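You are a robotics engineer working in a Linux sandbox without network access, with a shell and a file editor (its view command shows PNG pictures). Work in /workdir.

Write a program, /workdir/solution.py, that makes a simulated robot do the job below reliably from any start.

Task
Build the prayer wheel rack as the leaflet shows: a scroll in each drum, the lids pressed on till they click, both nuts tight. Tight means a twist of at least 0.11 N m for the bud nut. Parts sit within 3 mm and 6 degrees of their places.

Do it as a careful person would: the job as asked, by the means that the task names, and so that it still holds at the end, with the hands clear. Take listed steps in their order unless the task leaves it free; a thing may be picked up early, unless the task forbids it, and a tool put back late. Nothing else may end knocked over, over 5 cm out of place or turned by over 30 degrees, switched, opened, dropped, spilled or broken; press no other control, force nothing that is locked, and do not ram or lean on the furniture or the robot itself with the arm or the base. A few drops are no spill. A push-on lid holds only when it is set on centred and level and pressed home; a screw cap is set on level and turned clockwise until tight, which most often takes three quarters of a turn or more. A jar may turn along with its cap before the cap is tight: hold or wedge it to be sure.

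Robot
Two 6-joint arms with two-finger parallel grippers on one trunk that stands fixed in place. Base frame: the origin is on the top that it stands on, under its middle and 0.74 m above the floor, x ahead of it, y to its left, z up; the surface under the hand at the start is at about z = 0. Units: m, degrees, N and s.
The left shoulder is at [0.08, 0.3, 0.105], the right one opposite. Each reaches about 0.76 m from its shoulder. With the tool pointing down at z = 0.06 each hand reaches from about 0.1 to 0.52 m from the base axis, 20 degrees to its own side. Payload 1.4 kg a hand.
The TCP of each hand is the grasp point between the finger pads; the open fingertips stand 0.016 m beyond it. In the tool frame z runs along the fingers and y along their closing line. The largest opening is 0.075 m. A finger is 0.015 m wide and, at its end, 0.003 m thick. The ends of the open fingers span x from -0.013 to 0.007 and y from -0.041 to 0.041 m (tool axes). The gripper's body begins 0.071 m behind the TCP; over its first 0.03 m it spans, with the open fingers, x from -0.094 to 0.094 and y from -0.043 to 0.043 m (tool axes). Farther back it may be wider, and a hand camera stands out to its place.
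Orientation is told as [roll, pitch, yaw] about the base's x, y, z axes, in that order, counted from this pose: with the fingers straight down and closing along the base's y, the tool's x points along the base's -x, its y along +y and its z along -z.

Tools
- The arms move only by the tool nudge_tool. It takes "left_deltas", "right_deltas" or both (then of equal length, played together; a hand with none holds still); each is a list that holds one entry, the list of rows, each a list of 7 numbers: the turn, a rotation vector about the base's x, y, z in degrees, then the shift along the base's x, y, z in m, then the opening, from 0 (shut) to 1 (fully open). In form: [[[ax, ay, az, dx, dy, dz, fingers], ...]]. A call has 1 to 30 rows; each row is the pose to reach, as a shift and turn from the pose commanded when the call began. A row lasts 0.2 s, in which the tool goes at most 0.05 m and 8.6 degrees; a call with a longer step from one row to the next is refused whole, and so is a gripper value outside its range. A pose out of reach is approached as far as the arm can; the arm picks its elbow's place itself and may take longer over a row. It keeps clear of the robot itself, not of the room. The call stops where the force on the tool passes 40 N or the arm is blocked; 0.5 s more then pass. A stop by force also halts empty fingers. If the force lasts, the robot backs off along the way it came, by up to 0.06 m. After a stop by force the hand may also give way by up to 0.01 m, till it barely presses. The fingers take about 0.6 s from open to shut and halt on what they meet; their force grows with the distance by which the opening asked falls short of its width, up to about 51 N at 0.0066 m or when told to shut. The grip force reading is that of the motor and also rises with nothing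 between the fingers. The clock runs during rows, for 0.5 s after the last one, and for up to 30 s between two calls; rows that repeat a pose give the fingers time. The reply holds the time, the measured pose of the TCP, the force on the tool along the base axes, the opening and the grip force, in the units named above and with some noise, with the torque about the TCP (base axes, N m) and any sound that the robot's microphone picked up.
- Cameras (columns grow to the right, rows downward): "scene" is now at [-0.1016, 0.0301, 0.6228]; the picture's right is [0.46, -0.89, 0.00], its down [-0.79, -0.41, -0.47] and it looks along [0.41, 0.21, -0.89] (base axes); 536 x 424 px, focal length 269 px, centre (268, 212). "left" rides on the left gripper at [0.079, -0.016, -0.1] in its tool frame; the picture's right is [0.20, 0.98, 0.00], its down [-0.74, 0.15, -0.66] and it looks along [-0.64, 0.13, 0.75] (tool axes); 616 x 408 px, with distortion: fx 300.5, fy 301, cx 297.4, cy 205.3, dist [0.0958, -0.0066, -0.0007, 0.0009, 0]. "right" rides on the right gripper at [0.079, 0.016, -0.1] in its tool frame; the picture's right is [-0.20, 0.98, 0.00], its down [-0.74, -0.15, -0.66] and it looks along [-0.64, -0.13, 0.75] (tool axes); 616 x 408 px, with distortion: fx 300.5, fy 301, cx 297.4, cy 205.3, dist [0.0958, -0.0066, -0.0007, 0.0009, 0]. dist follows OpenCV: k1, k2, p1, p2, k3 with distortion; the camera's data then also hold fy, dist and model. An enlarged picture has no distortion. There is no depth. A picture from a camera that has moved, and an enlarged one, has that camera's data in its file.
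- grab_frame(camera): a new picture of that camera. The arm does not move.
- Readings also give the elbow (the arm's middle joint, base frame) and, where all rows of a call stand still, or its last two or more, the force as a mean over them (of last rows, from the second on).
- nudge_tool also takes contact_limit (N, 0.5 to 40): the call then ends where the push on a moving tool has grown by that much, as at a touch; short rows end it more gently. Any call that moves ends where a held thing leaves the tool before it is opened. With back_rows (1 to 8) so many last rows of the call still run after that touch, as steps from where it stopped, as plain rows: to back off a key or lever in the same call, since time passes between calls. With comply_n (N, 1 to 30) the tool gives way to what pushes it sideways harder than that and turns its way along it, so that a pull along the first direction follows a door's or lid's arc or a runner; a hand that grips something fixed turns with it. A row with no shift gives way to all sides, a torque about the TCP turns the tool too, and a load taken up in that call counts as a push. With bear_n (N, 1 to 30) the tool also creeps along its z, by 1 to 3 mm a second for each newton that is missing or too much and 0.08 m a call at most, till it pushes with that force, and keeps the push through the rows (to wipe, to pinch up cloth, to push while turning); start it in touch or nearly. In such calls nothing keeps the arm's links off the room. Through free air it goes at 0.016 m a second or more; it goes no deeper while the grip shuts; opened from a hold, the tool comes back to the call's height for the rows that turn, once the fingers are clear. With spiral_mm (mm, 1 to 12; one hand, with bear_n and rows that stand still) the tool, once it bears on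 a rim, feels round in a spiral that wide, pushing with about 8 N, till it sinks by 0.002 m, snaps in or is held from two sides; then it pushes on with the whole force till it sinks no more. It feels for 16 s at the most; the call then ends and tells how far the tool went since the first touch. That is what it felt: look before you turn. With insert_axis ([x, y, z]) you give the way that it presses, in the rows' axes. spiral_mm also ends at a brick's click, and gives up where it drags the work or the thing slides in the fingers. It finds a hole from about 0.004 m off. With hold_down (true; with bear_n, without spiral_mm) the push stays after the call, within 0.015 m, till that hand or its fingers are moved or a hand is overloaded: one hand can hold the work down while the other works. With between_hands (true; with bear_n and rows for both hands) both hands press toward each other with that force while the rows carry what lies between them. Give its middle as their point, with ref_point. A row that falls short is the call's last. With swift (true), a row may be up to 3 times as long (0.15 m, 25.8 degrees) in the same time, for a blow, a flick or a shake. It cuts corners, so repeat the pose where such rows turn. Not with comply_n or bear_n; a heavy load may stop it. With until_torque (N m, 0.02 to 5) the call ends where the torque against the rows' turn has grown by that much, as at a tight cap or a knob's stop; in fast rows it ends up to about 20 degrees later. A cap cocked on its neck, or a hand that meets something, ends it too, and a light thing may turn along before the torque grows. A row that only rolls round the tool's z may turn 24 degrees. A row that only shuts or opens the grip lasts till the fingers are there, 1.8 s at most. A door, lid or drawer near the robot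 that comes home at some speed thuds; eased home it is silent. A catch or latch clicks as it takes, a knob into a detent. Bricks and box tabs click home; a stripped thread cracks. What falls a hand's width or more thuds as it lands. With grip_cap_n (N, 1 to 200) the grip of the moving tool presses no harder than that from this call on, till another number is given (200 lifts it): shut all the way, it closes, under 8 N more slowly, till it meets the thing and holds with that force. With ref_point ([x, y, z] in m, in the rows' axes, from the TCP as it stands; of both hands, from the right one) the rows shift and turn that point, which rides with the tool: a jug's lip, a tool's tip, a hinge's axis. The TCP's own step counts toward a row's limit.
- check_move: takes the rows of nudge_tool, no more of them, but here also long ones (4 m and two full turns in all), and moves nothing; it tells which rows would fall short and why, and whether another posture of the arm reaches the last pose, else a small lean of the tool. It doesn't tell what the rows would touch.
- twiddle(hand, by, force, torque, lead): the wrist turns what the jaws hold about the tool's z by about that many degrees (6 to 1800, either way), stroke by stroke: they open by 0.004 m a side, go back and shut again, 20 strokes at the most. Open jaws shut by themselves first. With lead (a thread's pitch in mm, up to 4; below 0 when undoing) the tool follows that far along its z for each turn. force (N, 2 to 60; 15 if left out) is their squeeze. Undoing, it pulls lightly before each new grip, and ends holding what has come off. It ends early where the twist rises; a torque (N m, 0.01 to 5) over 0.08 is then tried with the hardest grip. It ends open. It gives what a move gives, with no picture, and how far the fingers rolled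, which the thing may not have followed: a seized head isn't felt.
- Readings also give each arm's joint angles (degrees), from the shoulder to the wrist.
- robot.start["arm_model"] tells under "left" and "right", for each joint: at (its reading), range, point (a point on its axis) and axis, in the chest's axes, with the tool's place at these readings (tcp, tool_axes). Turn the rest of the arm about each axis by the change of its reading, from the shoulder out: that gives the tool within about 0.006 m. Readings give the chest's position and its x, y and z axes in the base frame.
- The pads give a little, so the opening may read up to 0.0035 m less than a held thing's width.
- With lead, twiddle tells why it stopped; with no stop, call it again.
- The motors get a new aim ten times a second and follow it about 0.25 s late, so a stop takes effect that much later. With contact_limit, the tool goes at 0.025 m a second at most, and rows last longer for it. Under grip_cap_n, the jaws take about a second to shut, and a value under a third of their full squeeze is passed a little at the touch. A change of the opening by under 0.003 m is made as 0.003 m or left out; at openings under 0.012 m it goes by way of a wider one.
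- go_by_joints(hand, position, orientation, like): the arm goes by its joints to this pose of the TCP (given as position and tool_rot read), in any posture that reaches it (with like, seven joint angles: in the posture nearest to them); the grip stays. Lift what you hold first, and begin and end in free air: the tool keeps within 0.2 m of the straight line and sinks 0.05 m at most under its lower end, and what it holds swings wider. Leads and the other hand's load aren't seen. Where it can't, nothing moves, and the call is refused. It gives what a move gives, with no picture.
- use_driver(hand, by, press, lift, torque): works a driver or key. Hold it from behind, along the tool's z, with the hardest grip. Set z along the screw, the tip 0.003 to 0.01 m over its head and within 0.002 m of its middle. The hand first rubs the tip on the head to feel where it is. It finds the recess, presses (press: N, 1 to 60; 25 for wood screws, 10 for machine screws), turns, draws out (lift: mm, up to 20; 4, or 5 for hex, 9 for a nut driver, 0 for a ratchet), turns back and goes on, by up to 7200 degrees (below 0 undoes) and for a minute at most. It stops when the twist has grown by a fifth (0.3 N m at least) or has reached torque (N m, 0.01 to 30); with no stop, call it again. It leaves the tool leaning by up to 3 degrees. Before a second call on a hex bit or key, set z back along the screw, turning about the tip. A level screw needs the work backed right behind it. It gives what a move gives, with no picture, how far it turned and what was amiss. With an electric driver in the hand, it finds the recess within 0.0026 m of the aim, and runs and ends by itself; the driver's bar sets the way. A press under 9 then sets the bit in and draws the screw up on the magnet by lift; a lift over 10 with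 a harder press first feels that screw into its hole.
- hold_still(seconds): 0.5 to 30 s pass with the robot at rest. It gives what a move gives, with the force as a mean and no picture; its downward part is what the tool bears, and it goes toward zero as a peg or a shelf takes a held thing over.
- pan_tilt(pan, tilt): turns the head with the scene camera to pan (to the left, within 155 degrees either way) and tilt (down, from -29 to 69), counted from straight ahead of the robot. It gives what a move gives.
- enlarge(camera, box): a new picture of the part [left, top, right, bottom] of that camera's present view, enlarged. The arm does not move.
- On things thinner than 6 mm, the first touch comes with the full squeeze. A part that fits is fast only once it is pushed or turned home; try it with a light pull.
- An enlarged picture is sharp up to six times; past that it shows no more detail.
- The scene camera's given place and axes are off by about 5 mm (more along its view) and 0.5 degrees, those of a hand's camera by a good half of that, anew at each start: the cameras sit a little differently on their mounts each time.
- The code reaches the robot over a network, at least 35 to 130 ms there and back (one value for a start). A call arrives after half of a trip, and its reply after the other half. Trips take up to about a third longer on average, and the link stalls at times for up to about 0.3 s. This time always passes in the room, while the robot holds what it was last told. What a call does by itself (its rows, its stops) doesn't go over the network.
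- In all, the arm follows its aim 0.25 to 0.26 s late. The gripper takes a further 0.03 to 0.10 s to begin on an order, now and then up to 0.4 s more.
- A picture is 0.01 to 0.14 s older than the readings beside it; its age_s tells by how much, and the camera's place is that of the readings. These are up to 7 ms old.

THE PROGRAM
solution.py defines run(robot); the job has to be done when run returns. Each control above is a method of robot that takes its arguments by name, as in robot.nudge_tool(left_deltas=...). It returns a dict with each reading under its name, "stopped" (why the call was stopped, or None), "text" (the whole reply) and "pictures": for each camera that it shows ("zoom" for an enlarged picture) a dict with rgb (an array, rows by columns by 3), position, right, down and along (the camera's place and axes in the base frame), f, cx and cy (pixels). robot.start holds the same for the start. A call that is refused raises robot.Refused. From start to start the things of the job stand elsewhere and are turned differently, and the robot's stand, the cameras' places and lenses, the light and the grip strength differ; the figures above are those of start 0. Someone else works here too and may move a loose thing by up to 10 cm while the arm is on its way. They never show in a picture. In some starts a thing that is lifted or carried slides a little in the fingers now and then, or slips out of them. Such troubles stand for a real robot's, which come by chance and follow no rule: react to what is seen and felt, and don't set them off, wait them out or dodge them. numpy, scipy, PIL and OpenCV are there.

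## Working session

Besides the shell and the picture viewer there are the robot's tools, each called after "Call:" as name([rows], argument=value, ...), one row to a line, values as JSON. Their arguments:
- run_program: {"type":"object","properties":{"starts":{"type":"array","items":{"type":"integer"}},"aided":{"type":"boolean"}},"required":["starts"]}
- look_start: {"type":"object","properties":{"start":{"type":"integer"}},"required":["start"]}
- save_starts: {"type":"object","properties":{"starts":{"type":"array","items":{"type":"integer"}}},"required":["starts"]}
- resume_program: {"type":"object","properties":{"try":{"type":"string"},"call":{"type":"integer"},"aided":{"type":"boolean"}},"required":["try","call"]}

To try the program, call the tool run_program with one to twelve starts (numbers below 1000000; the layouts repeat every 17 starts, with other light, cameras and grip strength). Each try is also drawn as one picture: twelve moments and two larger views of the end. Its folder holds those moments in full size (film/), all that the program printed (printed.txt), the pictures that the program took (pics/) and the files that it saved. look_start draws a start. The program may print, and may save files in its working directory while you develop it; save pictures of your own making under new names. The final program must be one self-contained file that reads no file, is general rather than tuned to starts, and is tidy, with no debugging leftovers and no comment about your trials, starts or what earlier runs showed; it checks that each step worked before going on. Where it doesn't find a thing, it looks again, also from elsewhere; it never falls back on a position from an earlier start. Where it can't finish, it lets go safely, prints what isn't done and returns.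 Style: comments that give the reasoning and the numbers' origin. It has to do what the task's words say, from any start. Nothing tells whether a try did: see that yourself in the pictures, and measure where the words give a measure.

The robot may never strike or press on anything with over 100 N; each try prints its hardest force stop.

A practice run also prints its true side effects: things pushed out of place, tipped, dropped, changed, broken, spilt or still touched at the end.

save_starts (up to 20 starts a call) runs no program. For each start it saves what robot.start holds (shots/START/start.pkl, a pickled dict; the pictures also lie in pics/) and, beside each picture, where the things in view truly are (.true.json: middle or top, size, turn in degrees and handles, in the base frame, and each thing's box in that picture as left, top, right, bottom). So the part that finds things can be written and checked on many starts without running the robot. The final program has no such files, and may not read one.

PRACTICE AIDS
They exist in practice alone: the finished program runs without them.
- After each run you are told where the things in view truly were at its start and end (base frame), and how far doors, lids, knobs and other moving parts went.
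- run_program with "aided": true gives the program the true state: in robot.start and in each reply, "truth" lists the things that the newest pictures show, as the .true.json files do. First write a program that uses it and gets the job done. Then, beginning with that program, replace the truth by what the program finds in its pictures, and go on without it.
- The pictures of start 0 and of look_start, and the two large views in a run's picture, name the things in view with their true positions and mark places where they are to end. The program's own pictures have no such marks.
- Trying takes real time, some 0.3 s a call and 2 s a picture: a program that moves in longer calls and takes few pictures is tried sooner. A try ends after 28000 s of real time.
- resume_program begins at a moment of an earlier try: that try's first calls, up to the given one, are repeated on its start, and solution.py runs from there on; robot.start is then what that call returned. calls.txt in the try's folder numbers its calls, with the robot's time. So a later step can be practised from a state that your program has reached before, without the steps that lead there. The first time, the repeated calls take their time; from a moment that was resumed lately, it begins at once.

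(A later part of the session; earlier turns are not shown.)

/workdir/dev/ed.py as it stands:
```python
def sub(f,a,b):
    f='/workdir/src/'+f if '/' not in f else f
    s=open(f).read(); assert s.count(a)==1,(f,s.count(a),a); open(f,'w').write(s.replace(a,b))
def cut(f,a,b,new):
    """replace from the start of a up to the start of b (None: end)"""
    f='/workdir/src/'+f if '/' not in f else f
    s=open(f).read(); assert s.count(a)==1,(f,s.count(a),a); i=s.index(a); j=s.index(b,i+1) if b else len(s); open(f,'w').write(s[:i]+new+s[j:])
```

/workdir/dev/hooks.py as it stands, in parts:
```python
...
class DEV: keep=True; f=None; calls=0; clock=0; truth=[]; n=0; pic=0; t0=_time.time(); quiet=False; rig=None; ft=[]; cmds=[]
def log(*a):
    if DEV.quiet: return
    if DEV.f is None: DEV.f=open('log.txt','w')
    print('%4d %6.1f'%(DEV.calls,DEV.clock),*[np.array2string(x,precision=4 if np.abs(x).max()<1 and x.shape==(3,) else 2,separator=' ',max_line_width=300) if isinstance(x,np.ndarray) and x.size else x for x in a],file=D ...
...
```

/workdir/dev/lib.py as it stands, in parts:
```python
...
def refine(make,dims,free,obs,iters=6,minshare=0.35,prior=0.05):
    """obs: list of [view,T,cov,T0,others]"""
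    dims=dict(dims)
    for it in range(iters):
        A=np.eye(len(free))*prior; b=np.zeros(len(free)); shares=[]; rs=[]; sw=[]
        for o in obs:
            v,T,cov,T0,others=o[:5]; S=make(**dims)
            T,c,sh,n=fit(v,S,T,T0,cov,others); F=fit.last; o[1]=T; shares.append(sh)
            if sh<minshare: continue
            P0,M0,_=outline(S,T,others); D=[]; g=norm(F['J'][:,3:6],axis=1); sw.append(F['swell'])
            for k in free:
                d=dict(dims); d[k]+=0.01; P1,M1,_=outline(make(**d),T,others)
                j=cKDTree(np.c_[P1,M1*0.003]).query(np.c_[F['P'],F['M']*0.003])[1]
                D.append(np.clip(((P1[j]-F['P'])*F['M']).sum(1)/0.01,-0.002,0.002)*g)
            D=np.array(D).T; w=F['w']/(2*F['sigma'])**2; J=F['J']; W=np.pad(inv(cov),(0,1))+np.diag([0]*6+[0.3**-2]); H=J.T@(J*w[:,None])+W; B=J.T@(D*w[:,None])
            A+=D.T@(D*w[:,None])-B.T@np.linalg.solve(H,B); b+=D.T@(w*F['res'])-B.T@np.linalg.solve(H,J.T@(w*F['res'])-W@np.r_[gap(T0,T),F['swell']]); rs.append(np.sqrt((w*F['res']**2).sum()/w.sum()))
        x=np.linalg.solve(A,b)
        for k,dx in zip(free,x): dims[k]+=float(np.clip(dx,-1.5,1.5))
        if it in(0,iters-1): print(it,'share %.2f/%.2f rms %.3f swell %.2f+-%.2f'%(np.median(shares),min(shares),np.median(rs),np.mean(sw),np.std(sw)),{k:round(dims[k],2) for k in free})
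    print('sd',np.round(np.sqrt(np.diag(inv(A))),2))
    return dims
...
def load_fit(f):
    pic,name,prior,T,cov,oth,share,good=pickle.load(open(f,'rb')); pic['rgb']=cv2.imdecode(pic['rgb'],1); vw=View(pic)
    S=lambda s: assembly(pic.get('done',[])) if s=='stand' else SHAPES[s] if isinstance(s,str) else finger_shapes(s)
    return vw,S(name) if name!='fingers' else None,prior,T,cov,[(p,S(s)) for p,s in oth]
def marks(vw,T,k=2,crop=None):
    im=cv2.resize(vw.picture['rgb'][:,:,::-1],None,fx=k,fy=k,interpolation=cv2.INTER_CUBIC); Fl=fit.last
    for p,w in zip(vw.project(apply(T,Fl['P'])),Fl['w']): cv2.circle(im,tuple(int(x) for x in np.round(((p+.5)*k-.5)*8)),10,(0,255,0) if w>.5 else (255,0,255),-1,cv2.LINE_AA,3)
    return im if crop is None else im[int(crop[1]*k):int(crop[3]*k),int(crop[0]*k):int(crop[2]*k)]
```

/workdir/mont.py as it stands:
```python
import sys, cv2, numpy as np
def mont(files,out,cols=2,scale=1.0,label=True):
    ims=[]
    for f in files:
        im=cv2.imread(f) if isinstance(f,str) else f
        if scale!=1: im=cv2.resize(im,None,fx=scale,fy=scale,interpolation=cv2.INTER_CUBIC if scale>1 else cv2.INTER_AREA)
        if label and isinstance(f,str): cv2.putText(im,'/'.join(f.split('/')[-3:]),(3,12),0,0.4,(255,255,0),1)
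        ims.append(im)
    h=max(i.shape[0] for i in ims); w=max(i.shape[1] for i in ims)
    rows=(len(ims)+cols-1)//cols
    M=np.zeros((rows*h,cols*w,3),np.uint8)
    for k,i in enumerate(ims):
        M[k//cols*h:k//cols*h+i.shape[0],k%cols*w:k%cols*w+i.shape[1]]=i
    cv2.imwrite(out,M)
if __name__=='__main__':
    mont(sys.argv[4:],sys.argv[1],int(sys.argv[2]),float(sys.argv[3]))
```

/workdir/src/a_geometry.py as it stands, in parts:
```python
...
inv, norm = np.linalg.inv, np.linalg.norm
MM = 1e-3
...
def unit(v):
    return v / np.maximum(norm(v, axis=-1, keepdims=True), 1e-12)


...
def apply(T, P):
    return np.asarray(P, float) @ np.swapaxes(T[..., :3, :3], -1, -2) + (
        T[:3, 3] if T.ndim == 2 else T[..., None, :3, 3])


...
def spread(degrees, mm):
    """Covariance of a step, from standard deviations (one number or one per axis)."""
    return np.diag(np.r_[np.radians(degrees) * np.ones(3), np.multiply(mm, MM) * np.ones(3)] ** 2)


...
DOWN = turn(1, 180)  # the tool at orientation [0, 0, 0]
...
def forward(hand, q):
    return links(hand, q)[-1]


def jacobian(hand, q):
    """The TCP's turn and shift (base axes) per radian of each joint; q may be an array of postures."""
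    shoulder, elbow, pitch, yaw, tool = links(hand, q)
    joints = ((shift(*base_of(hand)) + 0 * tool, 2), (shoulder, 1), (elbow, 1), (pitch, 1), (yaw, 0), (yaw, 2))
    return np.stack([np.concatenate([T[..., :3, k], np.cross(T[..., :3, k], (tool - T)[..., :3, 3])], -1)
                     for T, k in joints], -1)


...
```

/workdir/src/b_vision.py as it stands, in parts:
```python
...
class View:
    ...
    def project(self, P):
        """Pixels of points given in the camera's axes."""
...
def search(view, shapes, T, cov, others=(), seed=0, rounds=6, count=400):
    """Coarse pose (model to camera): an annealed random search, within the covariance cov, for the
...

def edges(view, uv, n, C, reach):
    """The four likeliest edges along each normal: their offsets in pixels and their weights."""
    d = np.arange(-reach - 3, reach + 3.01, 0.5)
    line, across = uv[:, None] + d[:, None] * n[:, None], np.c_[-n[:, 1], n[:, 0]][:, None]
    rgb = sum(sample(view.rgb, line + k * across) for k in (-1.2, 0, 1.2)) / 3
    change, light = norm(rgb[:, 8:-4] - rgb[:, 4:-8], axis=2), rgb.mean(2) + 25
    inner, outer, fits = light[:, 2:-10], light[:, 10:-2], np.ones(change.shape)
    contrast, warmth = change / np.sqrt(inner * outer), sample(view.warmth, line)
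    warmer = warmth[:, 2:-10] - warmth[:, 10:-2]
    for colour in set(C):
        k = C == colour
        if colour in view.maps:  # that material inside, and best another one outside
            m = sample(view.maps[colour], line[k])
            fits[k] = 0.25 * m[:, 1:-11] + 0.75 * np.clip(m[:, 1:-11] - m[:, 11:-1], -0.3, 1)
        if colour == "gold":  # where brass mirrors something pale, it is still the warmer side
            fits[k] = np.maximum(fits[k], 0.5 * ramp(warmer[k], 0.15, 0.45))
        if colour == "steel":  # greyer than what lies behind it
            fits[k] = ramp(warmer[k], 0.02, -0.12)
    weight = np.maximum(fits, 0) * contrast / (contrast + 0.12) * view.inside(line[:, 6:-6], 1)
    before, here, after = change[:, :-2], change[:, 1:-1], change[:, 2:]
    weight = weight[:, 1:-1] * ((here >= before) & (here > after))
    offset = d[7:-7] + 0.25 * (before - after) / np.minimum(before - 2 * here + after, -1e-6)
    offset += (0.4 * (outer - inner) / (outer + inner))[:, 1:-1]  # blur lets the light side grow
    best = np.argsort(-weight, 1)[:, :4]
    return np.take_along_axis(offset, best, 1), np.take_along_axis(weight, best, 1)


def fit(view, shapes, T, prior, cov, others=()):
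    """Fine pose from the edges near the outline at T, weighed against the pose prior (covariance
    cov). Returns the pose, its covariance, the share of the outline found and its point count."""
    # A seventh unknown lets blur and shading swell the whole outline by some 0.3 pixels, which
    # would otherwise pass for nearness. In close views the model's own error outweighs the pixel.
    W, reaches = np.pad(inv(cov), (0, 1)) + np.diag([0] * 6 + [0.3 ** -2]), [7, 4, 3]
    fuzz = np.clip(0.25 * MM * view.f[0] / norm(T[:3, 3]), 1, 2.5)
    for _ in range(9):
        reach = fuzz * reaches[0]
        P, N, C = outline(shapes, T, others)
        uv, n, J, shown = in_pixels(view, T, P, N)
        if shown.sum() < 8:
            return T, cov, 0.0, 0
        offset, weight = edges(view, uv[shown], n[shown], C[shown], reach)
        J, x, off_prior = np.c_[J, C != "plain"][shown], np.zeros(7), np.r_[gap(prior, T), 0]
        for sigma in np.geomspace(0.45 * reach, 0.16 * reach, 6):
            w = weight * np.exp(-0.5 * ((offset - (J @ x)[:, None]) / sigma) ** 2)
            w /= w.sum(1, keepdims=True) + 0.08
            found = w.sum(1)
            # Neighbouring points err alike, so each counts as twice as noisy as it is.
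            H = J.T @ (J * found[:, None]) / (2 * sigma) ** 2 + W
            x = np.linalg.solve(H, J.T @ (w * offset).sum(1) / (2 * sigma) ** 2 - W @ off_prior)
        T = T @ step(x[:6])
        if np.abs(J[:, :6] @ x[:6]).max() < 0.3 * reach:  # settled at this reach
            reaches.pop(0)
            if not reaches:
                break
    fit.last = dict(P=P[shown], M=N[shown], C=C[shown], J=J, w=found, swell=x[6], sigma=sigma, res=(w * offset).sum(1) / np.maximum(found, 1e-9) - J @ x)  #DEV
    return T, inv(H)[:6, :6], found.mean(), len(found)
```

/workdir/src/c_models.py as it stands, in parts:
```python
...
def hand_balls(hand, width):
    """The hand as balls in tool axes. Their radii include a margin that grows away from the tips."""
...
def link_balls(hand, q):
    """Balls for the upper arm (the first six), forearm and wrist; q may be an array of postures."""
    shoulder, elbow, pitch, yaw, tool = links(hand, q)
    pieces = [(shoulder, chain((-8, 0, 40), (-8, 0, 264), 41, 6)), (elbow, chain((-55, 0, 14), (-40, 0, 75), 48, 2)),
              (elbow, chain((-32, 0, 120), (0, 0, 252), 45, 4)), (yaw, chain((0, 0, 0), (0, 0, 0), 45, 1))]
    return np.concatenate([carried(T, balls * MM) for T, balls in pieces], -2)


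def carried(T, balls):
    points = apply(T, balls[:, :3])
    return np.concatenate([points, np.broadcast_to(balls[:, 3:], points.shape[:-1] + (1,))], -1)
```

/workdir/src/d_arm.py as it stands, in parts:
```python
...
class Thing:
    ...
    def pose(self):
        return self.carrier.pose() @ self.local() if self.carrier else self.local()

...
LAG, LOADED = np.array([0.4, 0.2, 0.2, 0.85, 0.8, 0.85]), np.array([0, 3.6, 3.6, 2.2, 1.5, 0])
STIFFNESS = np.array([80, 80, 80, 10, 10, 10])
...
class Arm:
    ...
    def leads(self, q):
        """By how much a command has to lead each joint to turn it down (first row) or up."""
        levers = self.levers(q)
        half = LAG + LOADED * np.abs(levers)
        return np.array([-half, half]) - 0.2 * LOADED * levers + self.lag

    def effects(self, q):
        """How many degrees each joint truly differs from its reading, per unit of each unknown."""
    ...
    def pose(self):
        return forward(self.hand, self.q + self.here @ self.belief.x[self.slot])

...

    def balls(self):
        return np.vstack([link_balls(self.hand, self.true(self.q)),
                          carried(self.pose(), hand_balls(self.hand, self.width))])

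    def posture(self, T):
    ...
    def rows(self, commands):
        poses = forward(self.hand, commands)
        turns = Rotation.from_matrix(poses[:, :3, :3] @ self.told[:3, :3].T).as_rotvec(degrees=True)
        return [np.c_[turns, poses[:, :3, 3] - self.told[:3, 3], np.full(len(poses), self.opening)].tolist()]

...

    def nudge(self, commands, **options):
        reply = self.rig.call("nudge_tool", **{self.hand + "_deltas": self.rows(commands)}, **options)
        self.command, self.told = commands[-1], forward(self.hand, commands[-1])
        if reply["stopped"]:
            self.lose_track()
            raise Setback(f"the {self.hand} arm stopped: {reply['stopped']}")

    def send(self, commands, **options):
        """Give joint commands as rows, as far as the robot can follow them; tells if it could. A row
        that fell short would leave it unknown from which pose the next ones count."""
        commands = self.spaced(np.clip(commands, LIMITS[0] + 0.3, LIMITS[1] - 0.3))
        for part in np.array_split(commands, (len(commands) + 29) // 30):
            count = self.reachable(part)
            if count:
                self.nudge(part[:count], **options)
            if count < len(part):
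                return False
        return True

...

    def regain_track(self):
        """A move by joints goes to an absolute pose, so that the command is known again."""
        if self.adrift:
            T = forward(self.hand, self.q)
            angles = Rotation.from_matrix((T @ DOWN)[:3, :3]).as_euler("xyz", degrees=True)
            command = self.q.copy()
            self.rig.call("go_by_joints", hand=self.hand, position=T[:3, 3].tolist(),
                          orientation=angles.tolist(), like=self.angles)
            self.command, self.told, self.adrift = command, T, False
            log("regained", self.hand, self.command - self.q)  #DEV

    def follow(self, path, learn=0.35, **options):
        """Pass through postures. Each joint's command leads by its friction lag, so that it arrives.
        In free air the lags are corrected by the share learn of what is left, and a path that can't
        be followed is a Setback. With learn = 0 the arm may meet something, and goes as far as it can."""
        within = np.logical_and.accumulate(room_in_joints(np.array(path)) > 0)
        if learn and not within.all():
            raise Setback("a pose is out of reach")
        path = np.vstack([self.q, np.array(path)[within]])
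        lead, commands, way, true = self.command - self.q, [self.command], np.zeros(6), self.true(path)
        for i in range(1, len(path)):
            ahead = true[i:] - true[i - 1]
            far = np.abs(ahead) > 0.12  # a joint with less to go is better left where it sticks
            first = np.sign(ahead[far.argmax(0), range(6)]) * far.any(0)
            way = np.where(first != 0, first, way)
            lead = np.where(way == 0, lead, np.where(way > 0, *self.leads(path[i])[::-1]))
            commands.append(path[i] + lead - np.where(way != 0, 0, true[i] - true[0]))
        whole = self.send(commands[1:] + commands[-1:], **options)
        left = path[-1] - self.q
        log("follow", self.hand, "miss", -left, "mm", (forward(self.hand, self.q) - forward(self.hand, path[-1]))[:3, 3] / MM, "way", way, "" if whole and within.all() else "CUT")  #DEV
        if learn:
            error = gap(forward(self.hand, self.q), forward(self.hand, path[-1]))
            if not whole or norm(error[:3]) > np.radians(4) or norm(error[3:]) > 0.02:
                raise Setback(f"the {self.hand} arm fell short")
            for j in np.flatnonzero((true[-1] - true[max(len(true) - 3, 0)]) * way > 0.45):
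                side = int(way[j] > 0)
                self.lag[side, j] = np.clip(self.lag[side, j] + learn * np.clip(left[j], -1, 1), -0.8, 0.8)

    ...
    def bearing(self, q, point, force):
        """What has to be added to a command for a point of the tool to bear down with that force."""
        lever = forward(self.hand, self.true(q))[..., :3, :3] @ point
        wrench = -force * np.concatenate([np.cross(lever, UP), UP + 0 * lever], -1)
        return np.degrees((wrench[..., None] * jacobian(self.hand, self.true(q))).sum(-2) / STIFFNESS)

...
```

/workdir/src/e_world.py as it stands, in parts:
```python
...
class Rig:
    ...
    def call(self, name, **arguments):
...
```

View /tmp/m.png

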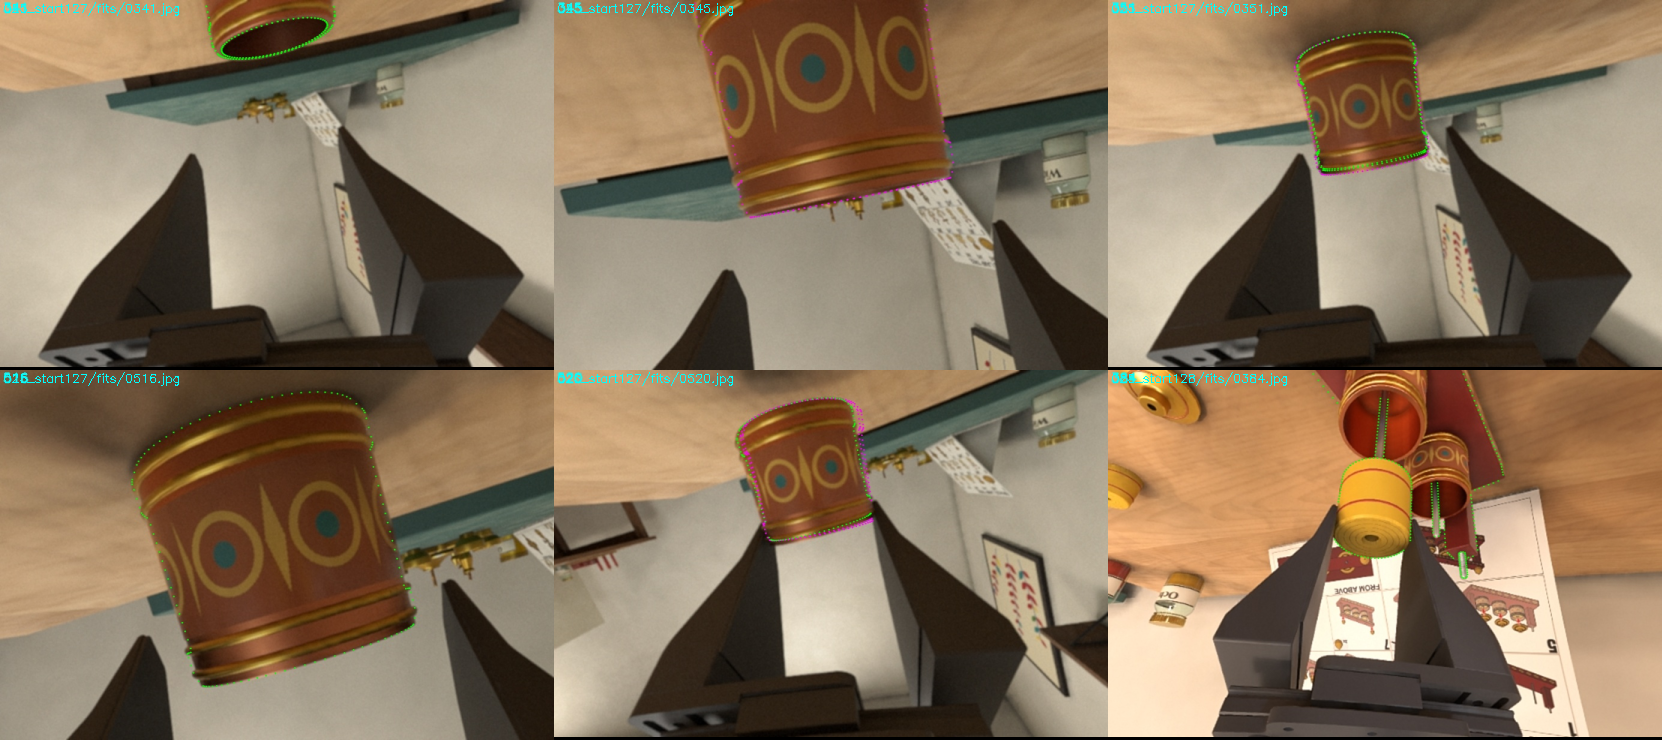

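```bash
cd /workdir; cat > dev/t60.py <<'E'
from lib import *
ims=[]
for no in (351,516,520):
    f=sorted(glob.glob(f'/workdir/runs/025_start127/fits/{no:04d}_drum_*.pkl'),key=lambda s:int(s.split('_')[-1][:-4]))[-1]
    vw,S,prior,T,cov,oth=load_fit(f)
    T2,c,sh,n=fit(vw,S,T,prior,cov,oth); F=fit.last
    print(no,sh,n,{c:(round(F['w'][F['C']==c].mean(),2),(F['C']==c).sum()) for c in set(F['C'])},'eye',inv(T2)[:3,3])
    uv=vw.project(apply(T2,F['P'])); l,t=np.maximum(uv.min(0)-15,0); r,b=uv.max(0)+15; k=500/(r-l)
    ims.append(marks(vw,T2,k,(l,t,r,b)))
    m=cv2.resize((vw.maps['copper']*255).astype(np.uint8),None,fx=k,fy=k)[int(t*k):int(b*k),int(l*k):int(r*k)]
    ims.append(np.dstack([m]*3))
mont(ims[::2]+ims[1::2],'/tmp/m.png',3)
E
cd dev; python t60.py
```

```text
351 0.4277858260300321 130 {np.str_('copper'): (np.float64(0.43), np.int64(130))} eye [-0.111  0.08   0.037]
516 0.423922293381151 132 {np.str_('copper'): (np.float64(0.42), np.int64(132))} eye [-0.077  0.109  0.037]
520 0.494559235779141 120 {np.str_('copper'): (np.float64(0.49), np.int64(120))} eye [-0.137  0.018  0.034]
```

View /tmp/m.png

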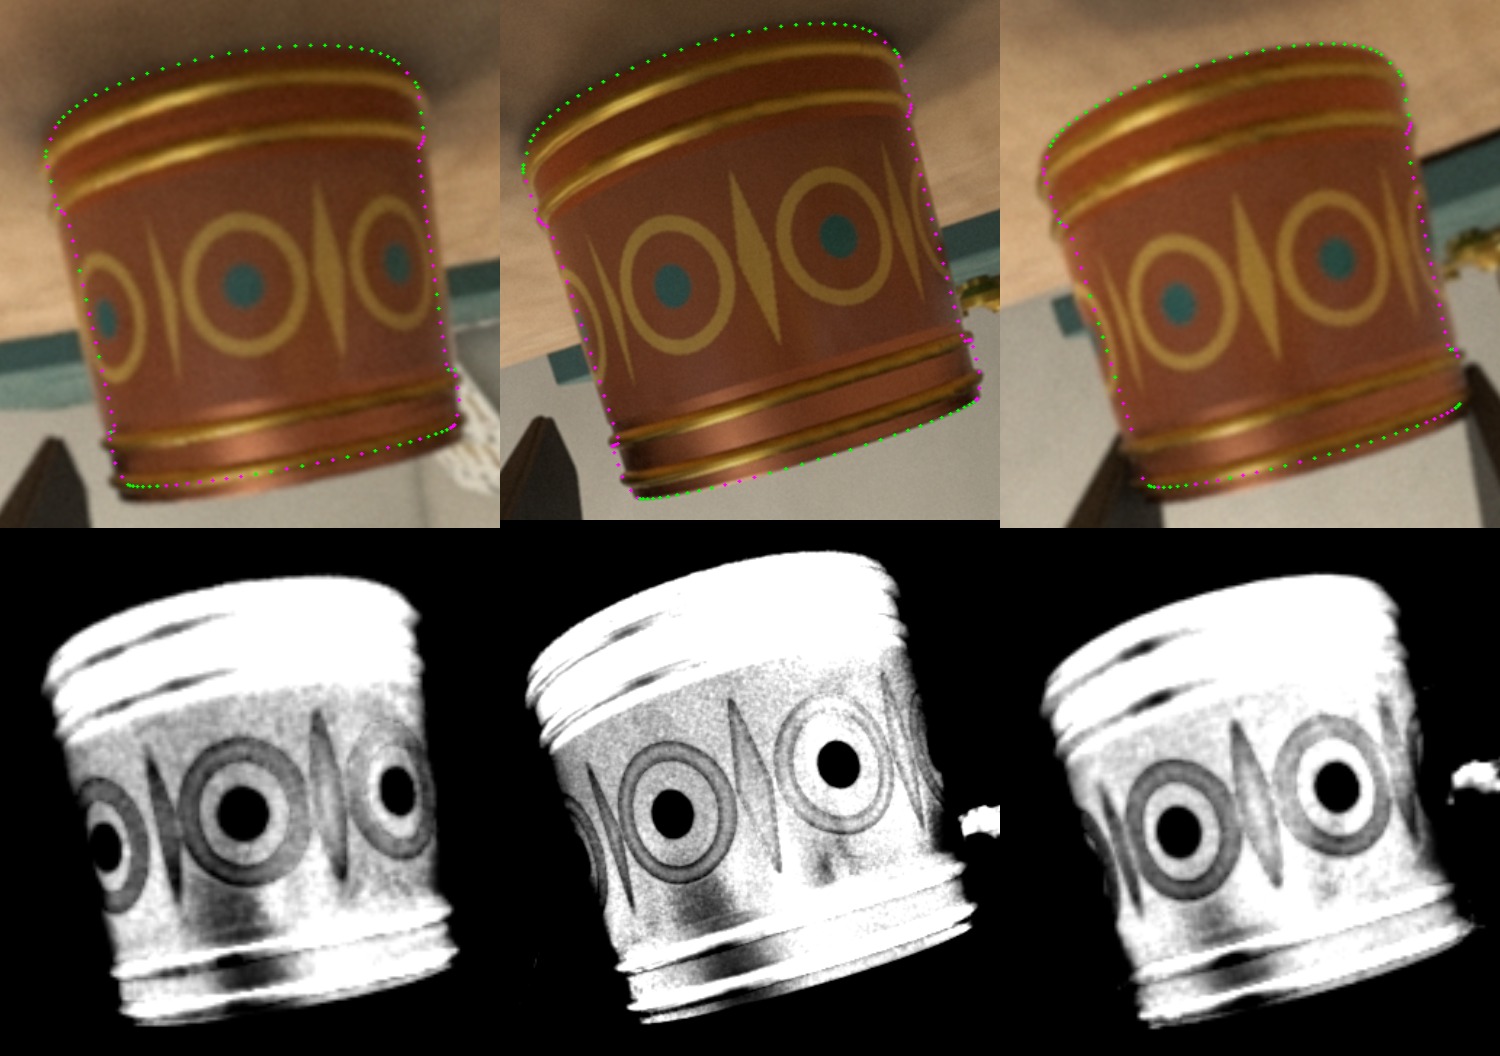

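```bash
cd /workdir; cat > dev/t61.py <<'E'
from lib import *
import lib,inspect
src=open('/workdir/src/b_vision.py').read(); src=src[src.index('def edges'):src.index('def fit(')]
var={'old':src,
'warm':src.replace('colour == "gold"','colour in ("gold", "copper")'),
'deep':src.replace('        if colour == "steel"','''        if colour == "copper":
            fits[k] = np.maximum(fits[k], 0.5 * (np.maximum.accumulate(m, 1)[:, 1:-11] - m[:, 11:-1]))
        if colour == "steel"'''),
'floor':src.replace('        if colour == "steel"','''        if colour == "copper":
            fits[k] = np.maximum(fits[k], 0.4 * (1 - m[:, 11:-1]))
        if colour == "steel"''')}
rng=np.random.default_rng(0)
A=[f for f in sorted(glob.glob('/workdir/runs/025_start127/fits/*_drum_*.pkl')) if 340<=int(f.split('/')[-1][:4])<=670][::5]
B=[f for r in (121,128,131) for f in sorted(glob.glob(f'/workdir/runs/025_start{r}/fits/*_drum_*.pkl'))][::6]
for name,fs in (('far',A),('normal',B)):
    L=[load_fit(f) for f in fs]; base=None
    for k,s in var.items():
        exec(s,vars(lib)); R=[]
        for vw,S,prior,T,cov,oth in L:
            c=cov+spread((1,1,.1),3)
            T2,_,sh,n=max((fit(vw,S,T0,prior,c,oth) for T0 in (T,search(vw,S,prior,c,oth))),key=lambda r:r[2]); R.append((sh,norm(T2[:3,3])/MM,fit.last['swell']))
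        R=np.array(R); base=R if base is None else base
        print(name,k,len(R),'share',np.percentile(R[:,0],[0,10,50,90]),'dist change',np.percentile(R[:,1]-base[:,1],[5,50,95]),'swell %.2f'%np.median(R[:,2]))
E
cd dev; time python t61.py
```

```text
far old 19 share [0.354 0.415 0.466 0.708] dist change [0. 0. 0.] swell -0.09
far warm 19 share [0.403 0.451 0.562 0.707] dist change [-6.302 -0.305  0.161] swell -0.06
far deep 19 share [0.371 0.457 0.528 0.715] dist change [-6.458 -1.211  0.092] swell -0.03
far floor 19 share [0.447 0.482 0.597 0.729] dist change [-6.689 -1.666  0.51 ] swell -0.05
normal old 35 share [0.551 0.58  0.627 0.722] dist change [0. 0. 0.] swell -0.17
normal warm 35 share [0.556 0.58  0.629 0.736] dist change [-0.072  0.001  0.087] swell -0.17
normal deep 35 share [0.562 0.583 0.661 0.749] dist change [-0.871  0.002  0.096] swell -0.15
normal floor 35 share [0.571 0.593 0.669 0.748] dist change [-0.836  0.003  0.098] swell -0.15
real	0m20.939s
user	0m20.682s
sys	0m0.284s
```

```bash
cd /workdir; cat > dev/t62.py <<'E'
from lib import *
import re
D={}
for f in sorted(glob.glob('/workdir/runs/02[25]_start*/log.txt')):
    load=None; goal=None; first=False
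    for l in open(f):
        w=l.split()
        if len(w)<4: continue
        if w[2]=='held': load=w[3]; first=True
        if w[2] in('SEATED','SETBACK','set'): load=None
        if w[2]=='travel': goal=np.array(re.findall(r'\[(.*?)\]',l)[-1].split(),float)
        if w[2]=='follow' and goal is not None:
            m=np.array(re.findall(r'\[(.*?)\]',l)[0].split(),float); hand=w[3]
            J=jacobian(hand,goal); b=np.degrees(-J[5]/STIFFNESS)
            if 'CUT' not in l and (first or load is None): D.setdefault(load,[]).append((m,b))
            goal=None; first=False
for k,v in D.items():
    M,B=map(np.array,zip(*v)); W=(M*B).sum()/(B*B).sum(); print(k,len(v),'W %.2f'%W,'per joint',(M*B).sum(0)[1:5]/(B*B).sum(0)[1:5],'rms before',np.sqrt((M**2).mean(0)),'after',np.sqrt(((M-W*B)**2).mean(0)))
E
cd dev; python t62.py
python - <<'E'
import json,numpy as np
L=json.load(open('/workdir/dev/layouts.json')); d=[];nn=[];far=[]
for k,v in L.items():
    P=np.array([t[1:3] for t in v]); s=[t for t in v if t[0]=='stand'][0]
    r=np.linalg.norm(P-s[1:3],axis=1); d+=list(r); D=np.linalg.norm(P[:,None]-P,axis=2)+9*np.eye(len(P)); nn+=list(D.min(1))
    R=np.hypot(P[:,0]-.06,np.abs(P[:,1])-.3); print(k,len(v),'stand',s[1:3],'max from stand %.2f'%r.max(),'far',[(t[0],round(x,3)) for t,x in zip(v,R) if x>.63],'near',[(t[0],round(x,3)) for t,x in zip(v,R) if x<.16], 'minx',P[:,0].min())
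print(np.percentile(d,[50,90,99,100]),np.percentile(nn,[50,90,99,100]))
E
```

```text
None 612 W -0.01 per joint [ 0.11  -0.353 -0.013  0.682] rms before [0.829 0.428 0.664 0.798 0.821 0.453] after [0.829 0.428 0.664 0.798 0.821 0.453]
bush 41 W 0.22 per joint [ 0.205 -0.444  0.314  0.907] rms before [0.321 0.372 0.577 0.429 0.27  0.386] after [0.321 0.369 0.587 0.413 0.253 0.386]
drum 27 W 1.07 per joint [0.767 0.84  1.243 1.654] rms before [0.244 0.288 0.312 0.505 0.308 0.329] after [0.244 0.255 0.263 0.344 0.276 0.325]
scroll 22 W 0.38 per joint [ 0.325 -0.454  0.627 -0.791] rms before [0.274 0.243 0.292 0.378 0.309 0.249] after [0.274 0.234 0.332 0.284 0.31  0.249]
lid 21 W 0.43 per joint [0.734 0.3   0.356 0.742] rms before [0.253 0.288 0.293 0.266 0.288 0.305] after [0.253 0.253 0.287 0.233 0.28  0.304]
rail 7 W 0.96 per joint [0.887 0.609 0.427 3.731] rms before [0.211 0.29  0.272 0.363 0.724 0.214] after [0.211 0.183 0.251 0.379 0.58  0.204]
nut 13 W 0.64 per joint [ 1.026 -0.578  0.689  2.07 ] rms before [0.288 0.384 0.515 0.394 0.45  0.506] after [0.288 0.304 0.566 0.283 0.399 0.506]
0 15 stand [0.3, 0.317] max from stand 0.50 far [] near [('rail', np.float64(0.147))] minx 0.039
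1 16 stand [0.276, 0.07] max from stand 0.49 far [] near [('drum', np.float64(0.145)), ('scroll', np.float64(0.15))] minx 0.11
2 16 stand [0.29, -0.23] max from stand 0.43 far [] near [('drum', np.float64(0.153)), ('rail', np.float64(0.156))] minx 0.037
3 16 stand [0.297, -0.235] max from stand 0.46 far [] near [('scroll', np.float64(0.14))] minx 0.057
4 16 stand [0.362, -0.205] max from stand 0.44 far [('drum', np.float64(0.696)), ('nut', np.float64(0.64))] near [('drum', np.float64(0.134)), ('bush', np.float64(0.148))] minx 0.013
5 15 stand [0.296, 0.26] max from stand 0.51 far [] near [('scroll', np.float64(0.157)), ('bush', np.float64(0.087)), ('rail', np.float64(0.14))] minx 0.088
6 16 stand [0.286, 0.299] max from stand 0.59 far [] near [('bush', np.float64(0.158)), ('drum', np.float64(0.124)), ('rail', np.float64(0.147))] minx 0.098
7 14 stand [0.29, 0.07] max from stand 0.45 far [] near [] minx 0.034
8 16 stand [0.44, -0.235] max from stand 0.53 far [('drum', np.float64(0.712)), ('lid', np.float64(0.67))] near [] minx -0.072
9 16 stand [0.324, 0.155] max from stand 0.58 far [] near [('bush', np.float64(0.146)), ('lid', np.float64(0.097))] minx -0.002
10 16 stand [0.335, 0.07] max from stand 0.50 far [] near [('drum', np.float64(0.146))] minx 0.115
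11 16 stand [0.29, -0.03] max from stand 0.53 far [] near [] minx 0.089
12 16 stand [0.325, 0.311] max from stand 0.48 far [] near [('bush', np.float64(0.095)), ('rail', np.float64(0.151)), ('bush', np.float64(0.103))] minx 0.123
13 16 stand [0.254, -0.301] max from stand 0.56 far [] near [] minx 0.048
14 15 stand [0.29, 0.27] max from stand 0.53 far [] near [('rail', np.float64(0.113))] minx 0.066
15 16 stand [0.386, -0.192] max from stand 0.52 far [] near [('scroll', np.float64(0.149))] minx 0.005
16 16 stand [0.456, -0.239] max from stand 0.41 far [('drum', np.float64(0.701)), ('nut', np.float64(0.752))] near [] minx 0.057
[0.27080066 0.44508538 0.54231706 0.59489915] [0.10647065 0.16419744 0.22090708 0.26953293]
```

```bash
cd /workdir; grep -E "PLAN nut|held nut|put_on nut|set down|STROKE|gauge |threaded nut|TIGHT" runs/025_start131/log.txt | sed 's/  */ /g' | cut -c1-150 | grep -v "threaded nut .* [1-9]\.[0-9]* *\]" | head -30; grep -E "TIGHT|STROKE" runs/025_start12[18]/log.txt | sed 's/  */ /g' | cut -c1-150; grep -E "twist" runs/025_start121/log.txt | awk '{printf "%s:%s(%s) ",$4,$5,$7}' | cut -c1-1500
```

```text
 758 550.1 PLAN nut [0.294 0.6316 0. ] -128 left grasp 5 facing 60 lean 0 cost 1.60 take 0.21 give 1.18 None None
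 932 666.8 PLAN nut [ 0.319 -0.0164 0. ] -128 left grasp 5 facing -48 lean 0 cost 1.60 take 0.21 give 1.18 None None
 950 680.5 held nut [-0.33 -2.13 -0.01 0.04 -0.25 2.6 ]
1063 760.8 set down nut [0.1489 0.001 0.0029]
1068 764.4 PLAN nut [0.1492 0.0004 0. ] -128 left grasp 5 facing 0 lean 0 cost 1.60 take 0.21 give 1.18 None None
1086 773.7 held nut [-0.5 -2.17 -0.01 -1.13 -0.17 1.54]
1086 773.7 put_on nut -128 facing 15 drop 0.0 cost 1.95
1099 781.4 gauge [ 0.62 -0.5 -0.07 0.17 -0.29 2.07]
1117 791.1 threaded nut 0 0 [ 0.26 -0.28 0.62 -1.56 -0.29 0.81]
1129 796.6 threaded nut 2 0 [ 0.13 -0.48 0.07 0.86 0.03 -2.77]
1136 801.1 STROKE left cost 2.04 [-232.5 -382.5] tilt 20
1349 1042.2 TIGHT [0.1999 0.1894 0.1914] height 0.8
1440 1082.5 PLAN nut [0.3169 0.6068 0. ] 128 left grasp 6 facing 48 lean 0 cost 1.61 take 0.20 give 1.20 None None
1458 1093.7 held nut [-0.29 -0.32 -0.01 0.49 -0.12 1.25]
1458 1093.7 put_on nut 128 facing 0 drop 0.0 cost 2.96
1471 1103.6 gauge [-1.31 -0.59 -0.28 0.15 0.36 3.17]
1671 1208.9 set down nut [ 0.2406 -0.0037 0.0044]
1676 1212.8 PLAN nut [ 0.241 -0.0032 0. ] 128 left grasp 6 facing 0 lean 0 cost 1.61 take 0.20 give 1.20 None None
1694 1223.3 held nut [-0.04 -0.11 0.01 0.23 0.38 -0.16]
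1694 1223.3 put_on nut 128 facing 24 drop 0.0 cost 1.27
1707 1239.0 gauge [ 0. -1.07 0.03 2.72 0.61 0.67]
1725 1248.6 threaded nut 0 0 [-0.21 -0.74 -0.3 -0.71 -0.8 -1.04]
1737 1253.8 threaded nut 2 0 [ 0.09 -0.54 -0.2 1.17 0.47 -0.19]
1753 1261.0 threaded nut -2 0 [ 0.08 0.22 -0.04 -6.26 1.35 -4.74]
1769 1268.7 threaded nut 0 2 [ 0.04 -0.34 0.14 -3.37 2.56 -1.58]
1789 1277.8 threaded nut 0 -2 [ 0.05 -0.27 -0.33 0.43 -2.31 -0.5 ]
1801 1283.5 threaded nut 4 0 [-0.02 -1.14 0.53 4.55 0.47 0.68]
1817 1291.3 threaded nut -4 0 [-0.02 0.49 0.01 -7.3 0.33 -5.08]
1889 1312.2 put_on nut 128 facing 20 drop 0.0 cost 1.44
1902 1327.4 gauge [ 0.26 -1.18 -0.6 2.2 -2.08 1.85]
runs/025_start121/log.txt: 707 551.7 STROKE right cost 2.17 [-217.5 -397.5] tilt 20
runs/025_start121/log.txt: 941 811.6 TIGHT [0.1 0.11 0.14 0.17 0.16 0.22 0.19] height 0.3
runs/025_start121/log.txt: 999 850.7 STROKE right cost 2.13 [-307.5 -487.5] tilt 20
runs/025_start121/log.txt:1210 1087.3 TIGHT [0.1668 0.2279 0.2584] height 0.6
runs/025_start128/log.txt:1152 801.7 STROKE left cost 2.31 [-285. -435.] tilt 20
runs/025_start128/log.txt:1361 1048.9 TIGHT [0.27 0.32] height 0.5
runs/025_start128/log.txt:1419 1087.5 STROKE left cost 2.24 [-337.5 -487.5] tilt 20
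runs/025_start128/log.txt:1617 1324.2 TIGHT [0.25 0.34] height 0.7
8:0.069(43.7) 15:0.043(43.7) 22:0.100(43.7) 30:0.084(43.7) 15:0.088(25.0) 180:0.095(25.3) 15:0.112(25.0) 180:0.083(25.3) 15:0.081(24.8) 180:0.080(25.0) 15:0.122(24.8) 180:0.067(25.0) 15:0.063(24.8) 180:0.102(25.0) 15:0.064(24.5) 180:0.120(25.0) 15:0.106(24.5) 180:0.079(25.0) 15:0.095(24.8) 180:0.083(25.0) 15:0.087(24.8) 180:0.101(25.3) 15:0.070(24.5) 180:0.090(25.0) 15:0.044(24.8) 180:0.063(25.3) 15:0.062(24.8) 180:0.080(25.3) 15:0.035(25.0) 180:0.156(25.7) 15:0.181(25.0) 18:0.191(25.0) 21:0.225(24.8) 24:0.255(24.8) 27:0.241(24.8) 30:0.298(24.8) 33:0.275(24.8) 8:0.077(43.7) 15:0.053(43.7) 22:0.061(43.7) 30:0.092(43.7) 15:0.068(25.0) 180:0.032(25.5) 15:0.088(25.0) 180:0.070(25.3) 15:0.096(24.8) 180:0.110(25.0) 15:0.076(24.8) 180:0.092(25.0) 15:0.091(24.8) 180:0.108(25.0) 15:0.078(24.5) 180:0.066(25.0) 15:0.082(24.8) 180:0.047(25.0) 15:0.080(24.8) 180:0.088(25.0) 15:0.124(24.5) 180:0.083(25.0) 15:0.056(24.5) 180:0.106(25.0) 15:0.067(24.8) 180:0.057(25.0) 15:0.084(24.8) 180:0.106(25.0) 15:0.247(24.5) 18:0.308(24.5) 21:0.339(24.5) 
```

```bash
cd /workdir; cat dev/ed.py; grep -h SEATED runs/02[25]_*/log.txt | awk '{print $4,$6}' | sort | uniq -c; cat > /tmp/e1.py <<'E'
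import sys; sys.path.insert(0,'/workdir/dev'); from ed import *
# ---- vision
sub('b_vision','''        if colour == "steel":''','''        if colour == "copper":  # the drum's print pales at its very edge, so copper close by will do
            fits[k] = np.maximum(fits[k], 0.4 * (1 - m[:, 11:-1]) * m.max(1).mean())
        if colour == "steel":''')
# ---- arm
sub('d_arm','''        half = LAG + LOADED * np.abs(levers)
        return np.array([-half, half]) - 0.2 * LOADED * levers + self.lag
''','''        half = LAG + LOADED * np.abs(levers)
        carrying = self.bearing(q, np.zeros(3), -self.load.kind.weight) if self.load else 0
        return np.array([-half, half]) - 0.2 * LOADED * levers + carrying + self.lag
''')
sub('d_arm','''    def balls(self):
        return np.vstack([link_balls(self.hand, self.true(self.q)),
                          carried(self.pose(), hand_balls(self.hand, self.width))])
''','''    def balls(self, Q=None, every=1):
        """Arm and hand as they stand, or in an array of postures; the hand's balls may be thinned out."""
        true = self.true(self.q if Q is None else Q)
        hand = hand_balls(self.hand, self.width)[::-every] + [0, 0, 0, 0.002 * (every - 1)]
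        return np.concatenate([link_balls(self.hand, true), carried(forward(self.hand, true), hand)], -2)
''')
sub('d_arm','''        return [np.c_[turns,''','''        for before, vector in zip(turns, turns[1:]):  # past half a turn it has to grow on, not flip
            vector[:] = min(vector, vector - 360 * unit(vector), key=lambda v: norm(v - before))
        return [np.c_[turns,''')
sub('d_arm','''        for part in np.array_split(commands, (len(commands) + 29) // 30):
''','''        most = 30 if norm(np.array(self.rows(commands))[0, :, :3], axis=1).max() < 170 else 20
        for part in np.array_split(commands, (len(commands) + most - 1) // most):
''')
cut('d_arm','    def regain_track','    def follow','''    def regain_track(self):
        """A move by joints goes to an absolute pose, so that the command is known again. Close to
        the robot's own body it is refused, and has to wait for the next time."""
        if self.adrift:
            command, T = self.q.copy(), forward(self.hand, self.q)
            angles = Rotation.from_matrix((T @ DOWN)[:3, :3]).as_euler("xyz", degrees=True)
            with contextlib.suppress(Setback):
                self.rig.call("go_by_joints", hand=self.hand, position=T[:3, 3].tolist(),
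                              orientation=angles.tolist(), like=self.angles)
                self.command, self.told, self.adrift = command, T, False
                log("regained", self.hand, self.command - self.q)  #DEV

''')
sub('d_arm','''    def nudge(self, commands, **options):
        reply''','''    def nudge(self, commands, **options):
        reply''')
E
python /tmp/e1.py; grep -n "balls()" src/*.py
```

```text
def sub(f,a,b):
    f='/workdir/src/'+f if '/' not in f else f
    s=open(f).read(); assert s.count(a)==1,(f,s.count(a),a); open(f,'w').write(s.replace(a,b))
def cut(f,a,b,new):
    """replace from the start of a up to the start of b (None: end)"""
    f='/workdir/src/'+f if '/' not in f else f
    s=open(f).read(); assert s.count(a)==1,(f,s.count(a),a); i=s.index(a); j=s.index(b,i+1) if b else len(s); open(f,'w').write(s[:i]+new+s[j:])
      1 bush False
     36 bush True
      2 drum False
     24 drum True
     20 lid True
      9 nut True
      6 rail True
     21 scroll True
src/e_world.py:94:        balls = [FIXED_BALLS] + [a.balls() if a is not arm else link_balls(a.hand, a.true(a.q))[:6] for a in self.arms]
src/f_plan.py:60:    other = rig.other(arm).balls()Traceback (most recent call last):
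  File "/tmp/e1.py", line 3, in <module>
    sub('b_vision','''        if colour == "steel":''','''        if colour == "copper":  # the drum's print pales at its very edge, so copper close by will do
    ~~~^^^^^^^^^^^^^^^^^^^^^^^^^^^^^^^^^^^^^^^^^^^^^^^^^^^^^^^^^^^^^^^^^^^^^^^^^^^^^^^^^^^^^^^^^^^^^^^^^^^^^^^^^^^^^^^^^^^^^^^^^^^^^^^^^^^^^^^^^^^^^^^^^^^^^^^^
                fits[k] = np.maximum(fits[k], 0.4 * (1 - m[:, 11:-1]) * m.max(1).mean())
                ^^^^^^^^^^^^^^^^^^^^^^^^^^^^^^^^^^^^^^^^^^^^^^^^^^^^^^^^^^^^^^^^^^^^^^^^
            if colour == "steel":''')
            ^^^^^^^^^^^^^^^^^^^^^^^^^
  File "/workdir/dev/ed.py", line 3, in sub
    s=open(f).read(); assert s.count(a)==1,(f,s.count(a),a); open(f,'w').write(s.replace(a,b))
      ~~~~^^^
FileNotFoundError: [Errno 2] No such file or directory: '/workdir/src/b_vision'
```

```bash
cd /workdir; diff -rq src bak/src_025; sed -i "s|f='/workdir/src/'+f if '/' not in f else f|f='/workdir/src/'+f.removesuffix('.py')+'.py' if '/' not in f else f|" dev/ed.py; python /tmp/e1.py; diff -r bak/src_025 src; grep -h "SEATED.*False" runs/02[25]_*/log.txt; grep -l "SEATED.*False" runs/02[25]_*/log.txt
```

```text
diff -r bak/src_025/b_vision.py src/b_vision.py
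285a286,287
>         if colour == "copper":  # the drum's print pales at its very edge, so copper close by will do
>             fits[k] = np.maximum(fits[k], 0.4 * (1 - m[:, 11:-1]) * m.max(1).mean())
diff -r bak/src_025/d_arm.py src/d_arm.py
148c148,149
<         return np.array([-half, half]) - 0.2 * LOADED * levers + self.lag
---
>         carrying = self.bearing(q, np.zeros(3), -self.load.kind.weight) if self.load else 0
>         return np.array([-half, half]) - 0.2 * LOADED * levers + carrying + self.lag
167,169c168,172
<     def balls(self):
<         return np.vstack([link_balls(self.hand, self.true(self.q)),
<                           carried(self.pose(), hand_balls(self.hand, self.width))])
---
>     def balls(self, Q=None, every=1):
>         """Arm and hand as they stand, or in an array of postures; the hand's balls may be thinned out."""
>         true = self.true(self.q if Q is None else Q)
>         hand = hand_balls(self.hand, self.width)[::-every] + [0, 0, 0, 0.002 * (every - 1)]
>         return np.concatenate([link_balls(self.hand, true), carried(forward(self.hand, true), hand)], -2)
183a187,188
>         for before, vector in zip(turns, turns[1:]):  # past half a turn it has to grow on, not flip
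>             vector[:] = min(vector, vector - 360 * unit(vector), key=lambda v: norm(v - before))
217c222,223
<         for part in np.array_split(commands, (len(commands) + 29) // 30):
---
>         most = 30 if norm(np.array(self.rows(commands))[0, :, :3], axis=1).max() < 170 else 20
>         for part in np.array_split(commands, (len(commands) + most - 1) // most):
230c236,237
<         """A move by joints goes to an absolute pose, so that the command is known again."""
---
>         """A move by joints goes to an absolute pose, so that the command is known again. Close to
>         the robot's own body it is refused, and has to wait for the next time."""
232c239
<             T = forward(self.hand, self.q)
---
>             command, T = self.q.copy(), forward(self.hand, self.q)
234,238c241,245
<             command = self.q.copy()
<             self.rig.call("go_by_joints", hand=self.hand, position=T[:3, 3].tolist(),
<                           orientation=angles.tolist(), like=self.angles)
<             self.command, self.told, self.adrift = command, T, False
<             log("regained", self.hand, self.command - self.q)  #DEV
---
>             with contextlib.suppress(Setback):
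>                 self.rig.call("go_by_joints", hand=self.hand, position=T[:3, 3].tolist(),
>                               orientation=angles.tolist(), like=self.angles)
>                 self.command, self.told, self.adrift = command, T, False
>                 log("regained", self.hand, self.command - self.q)  #DEV
 180  202.5 SEATED drum -76 False [-76.   0.  35.]
 244  195.0 SEATED bush 76 False [76.  0. 26.]
 335  287.6 SEATED drum 0 False [ 0.  0. 35.]
runs/022_start106/log.txt
runs/025_start127/log.txt
```

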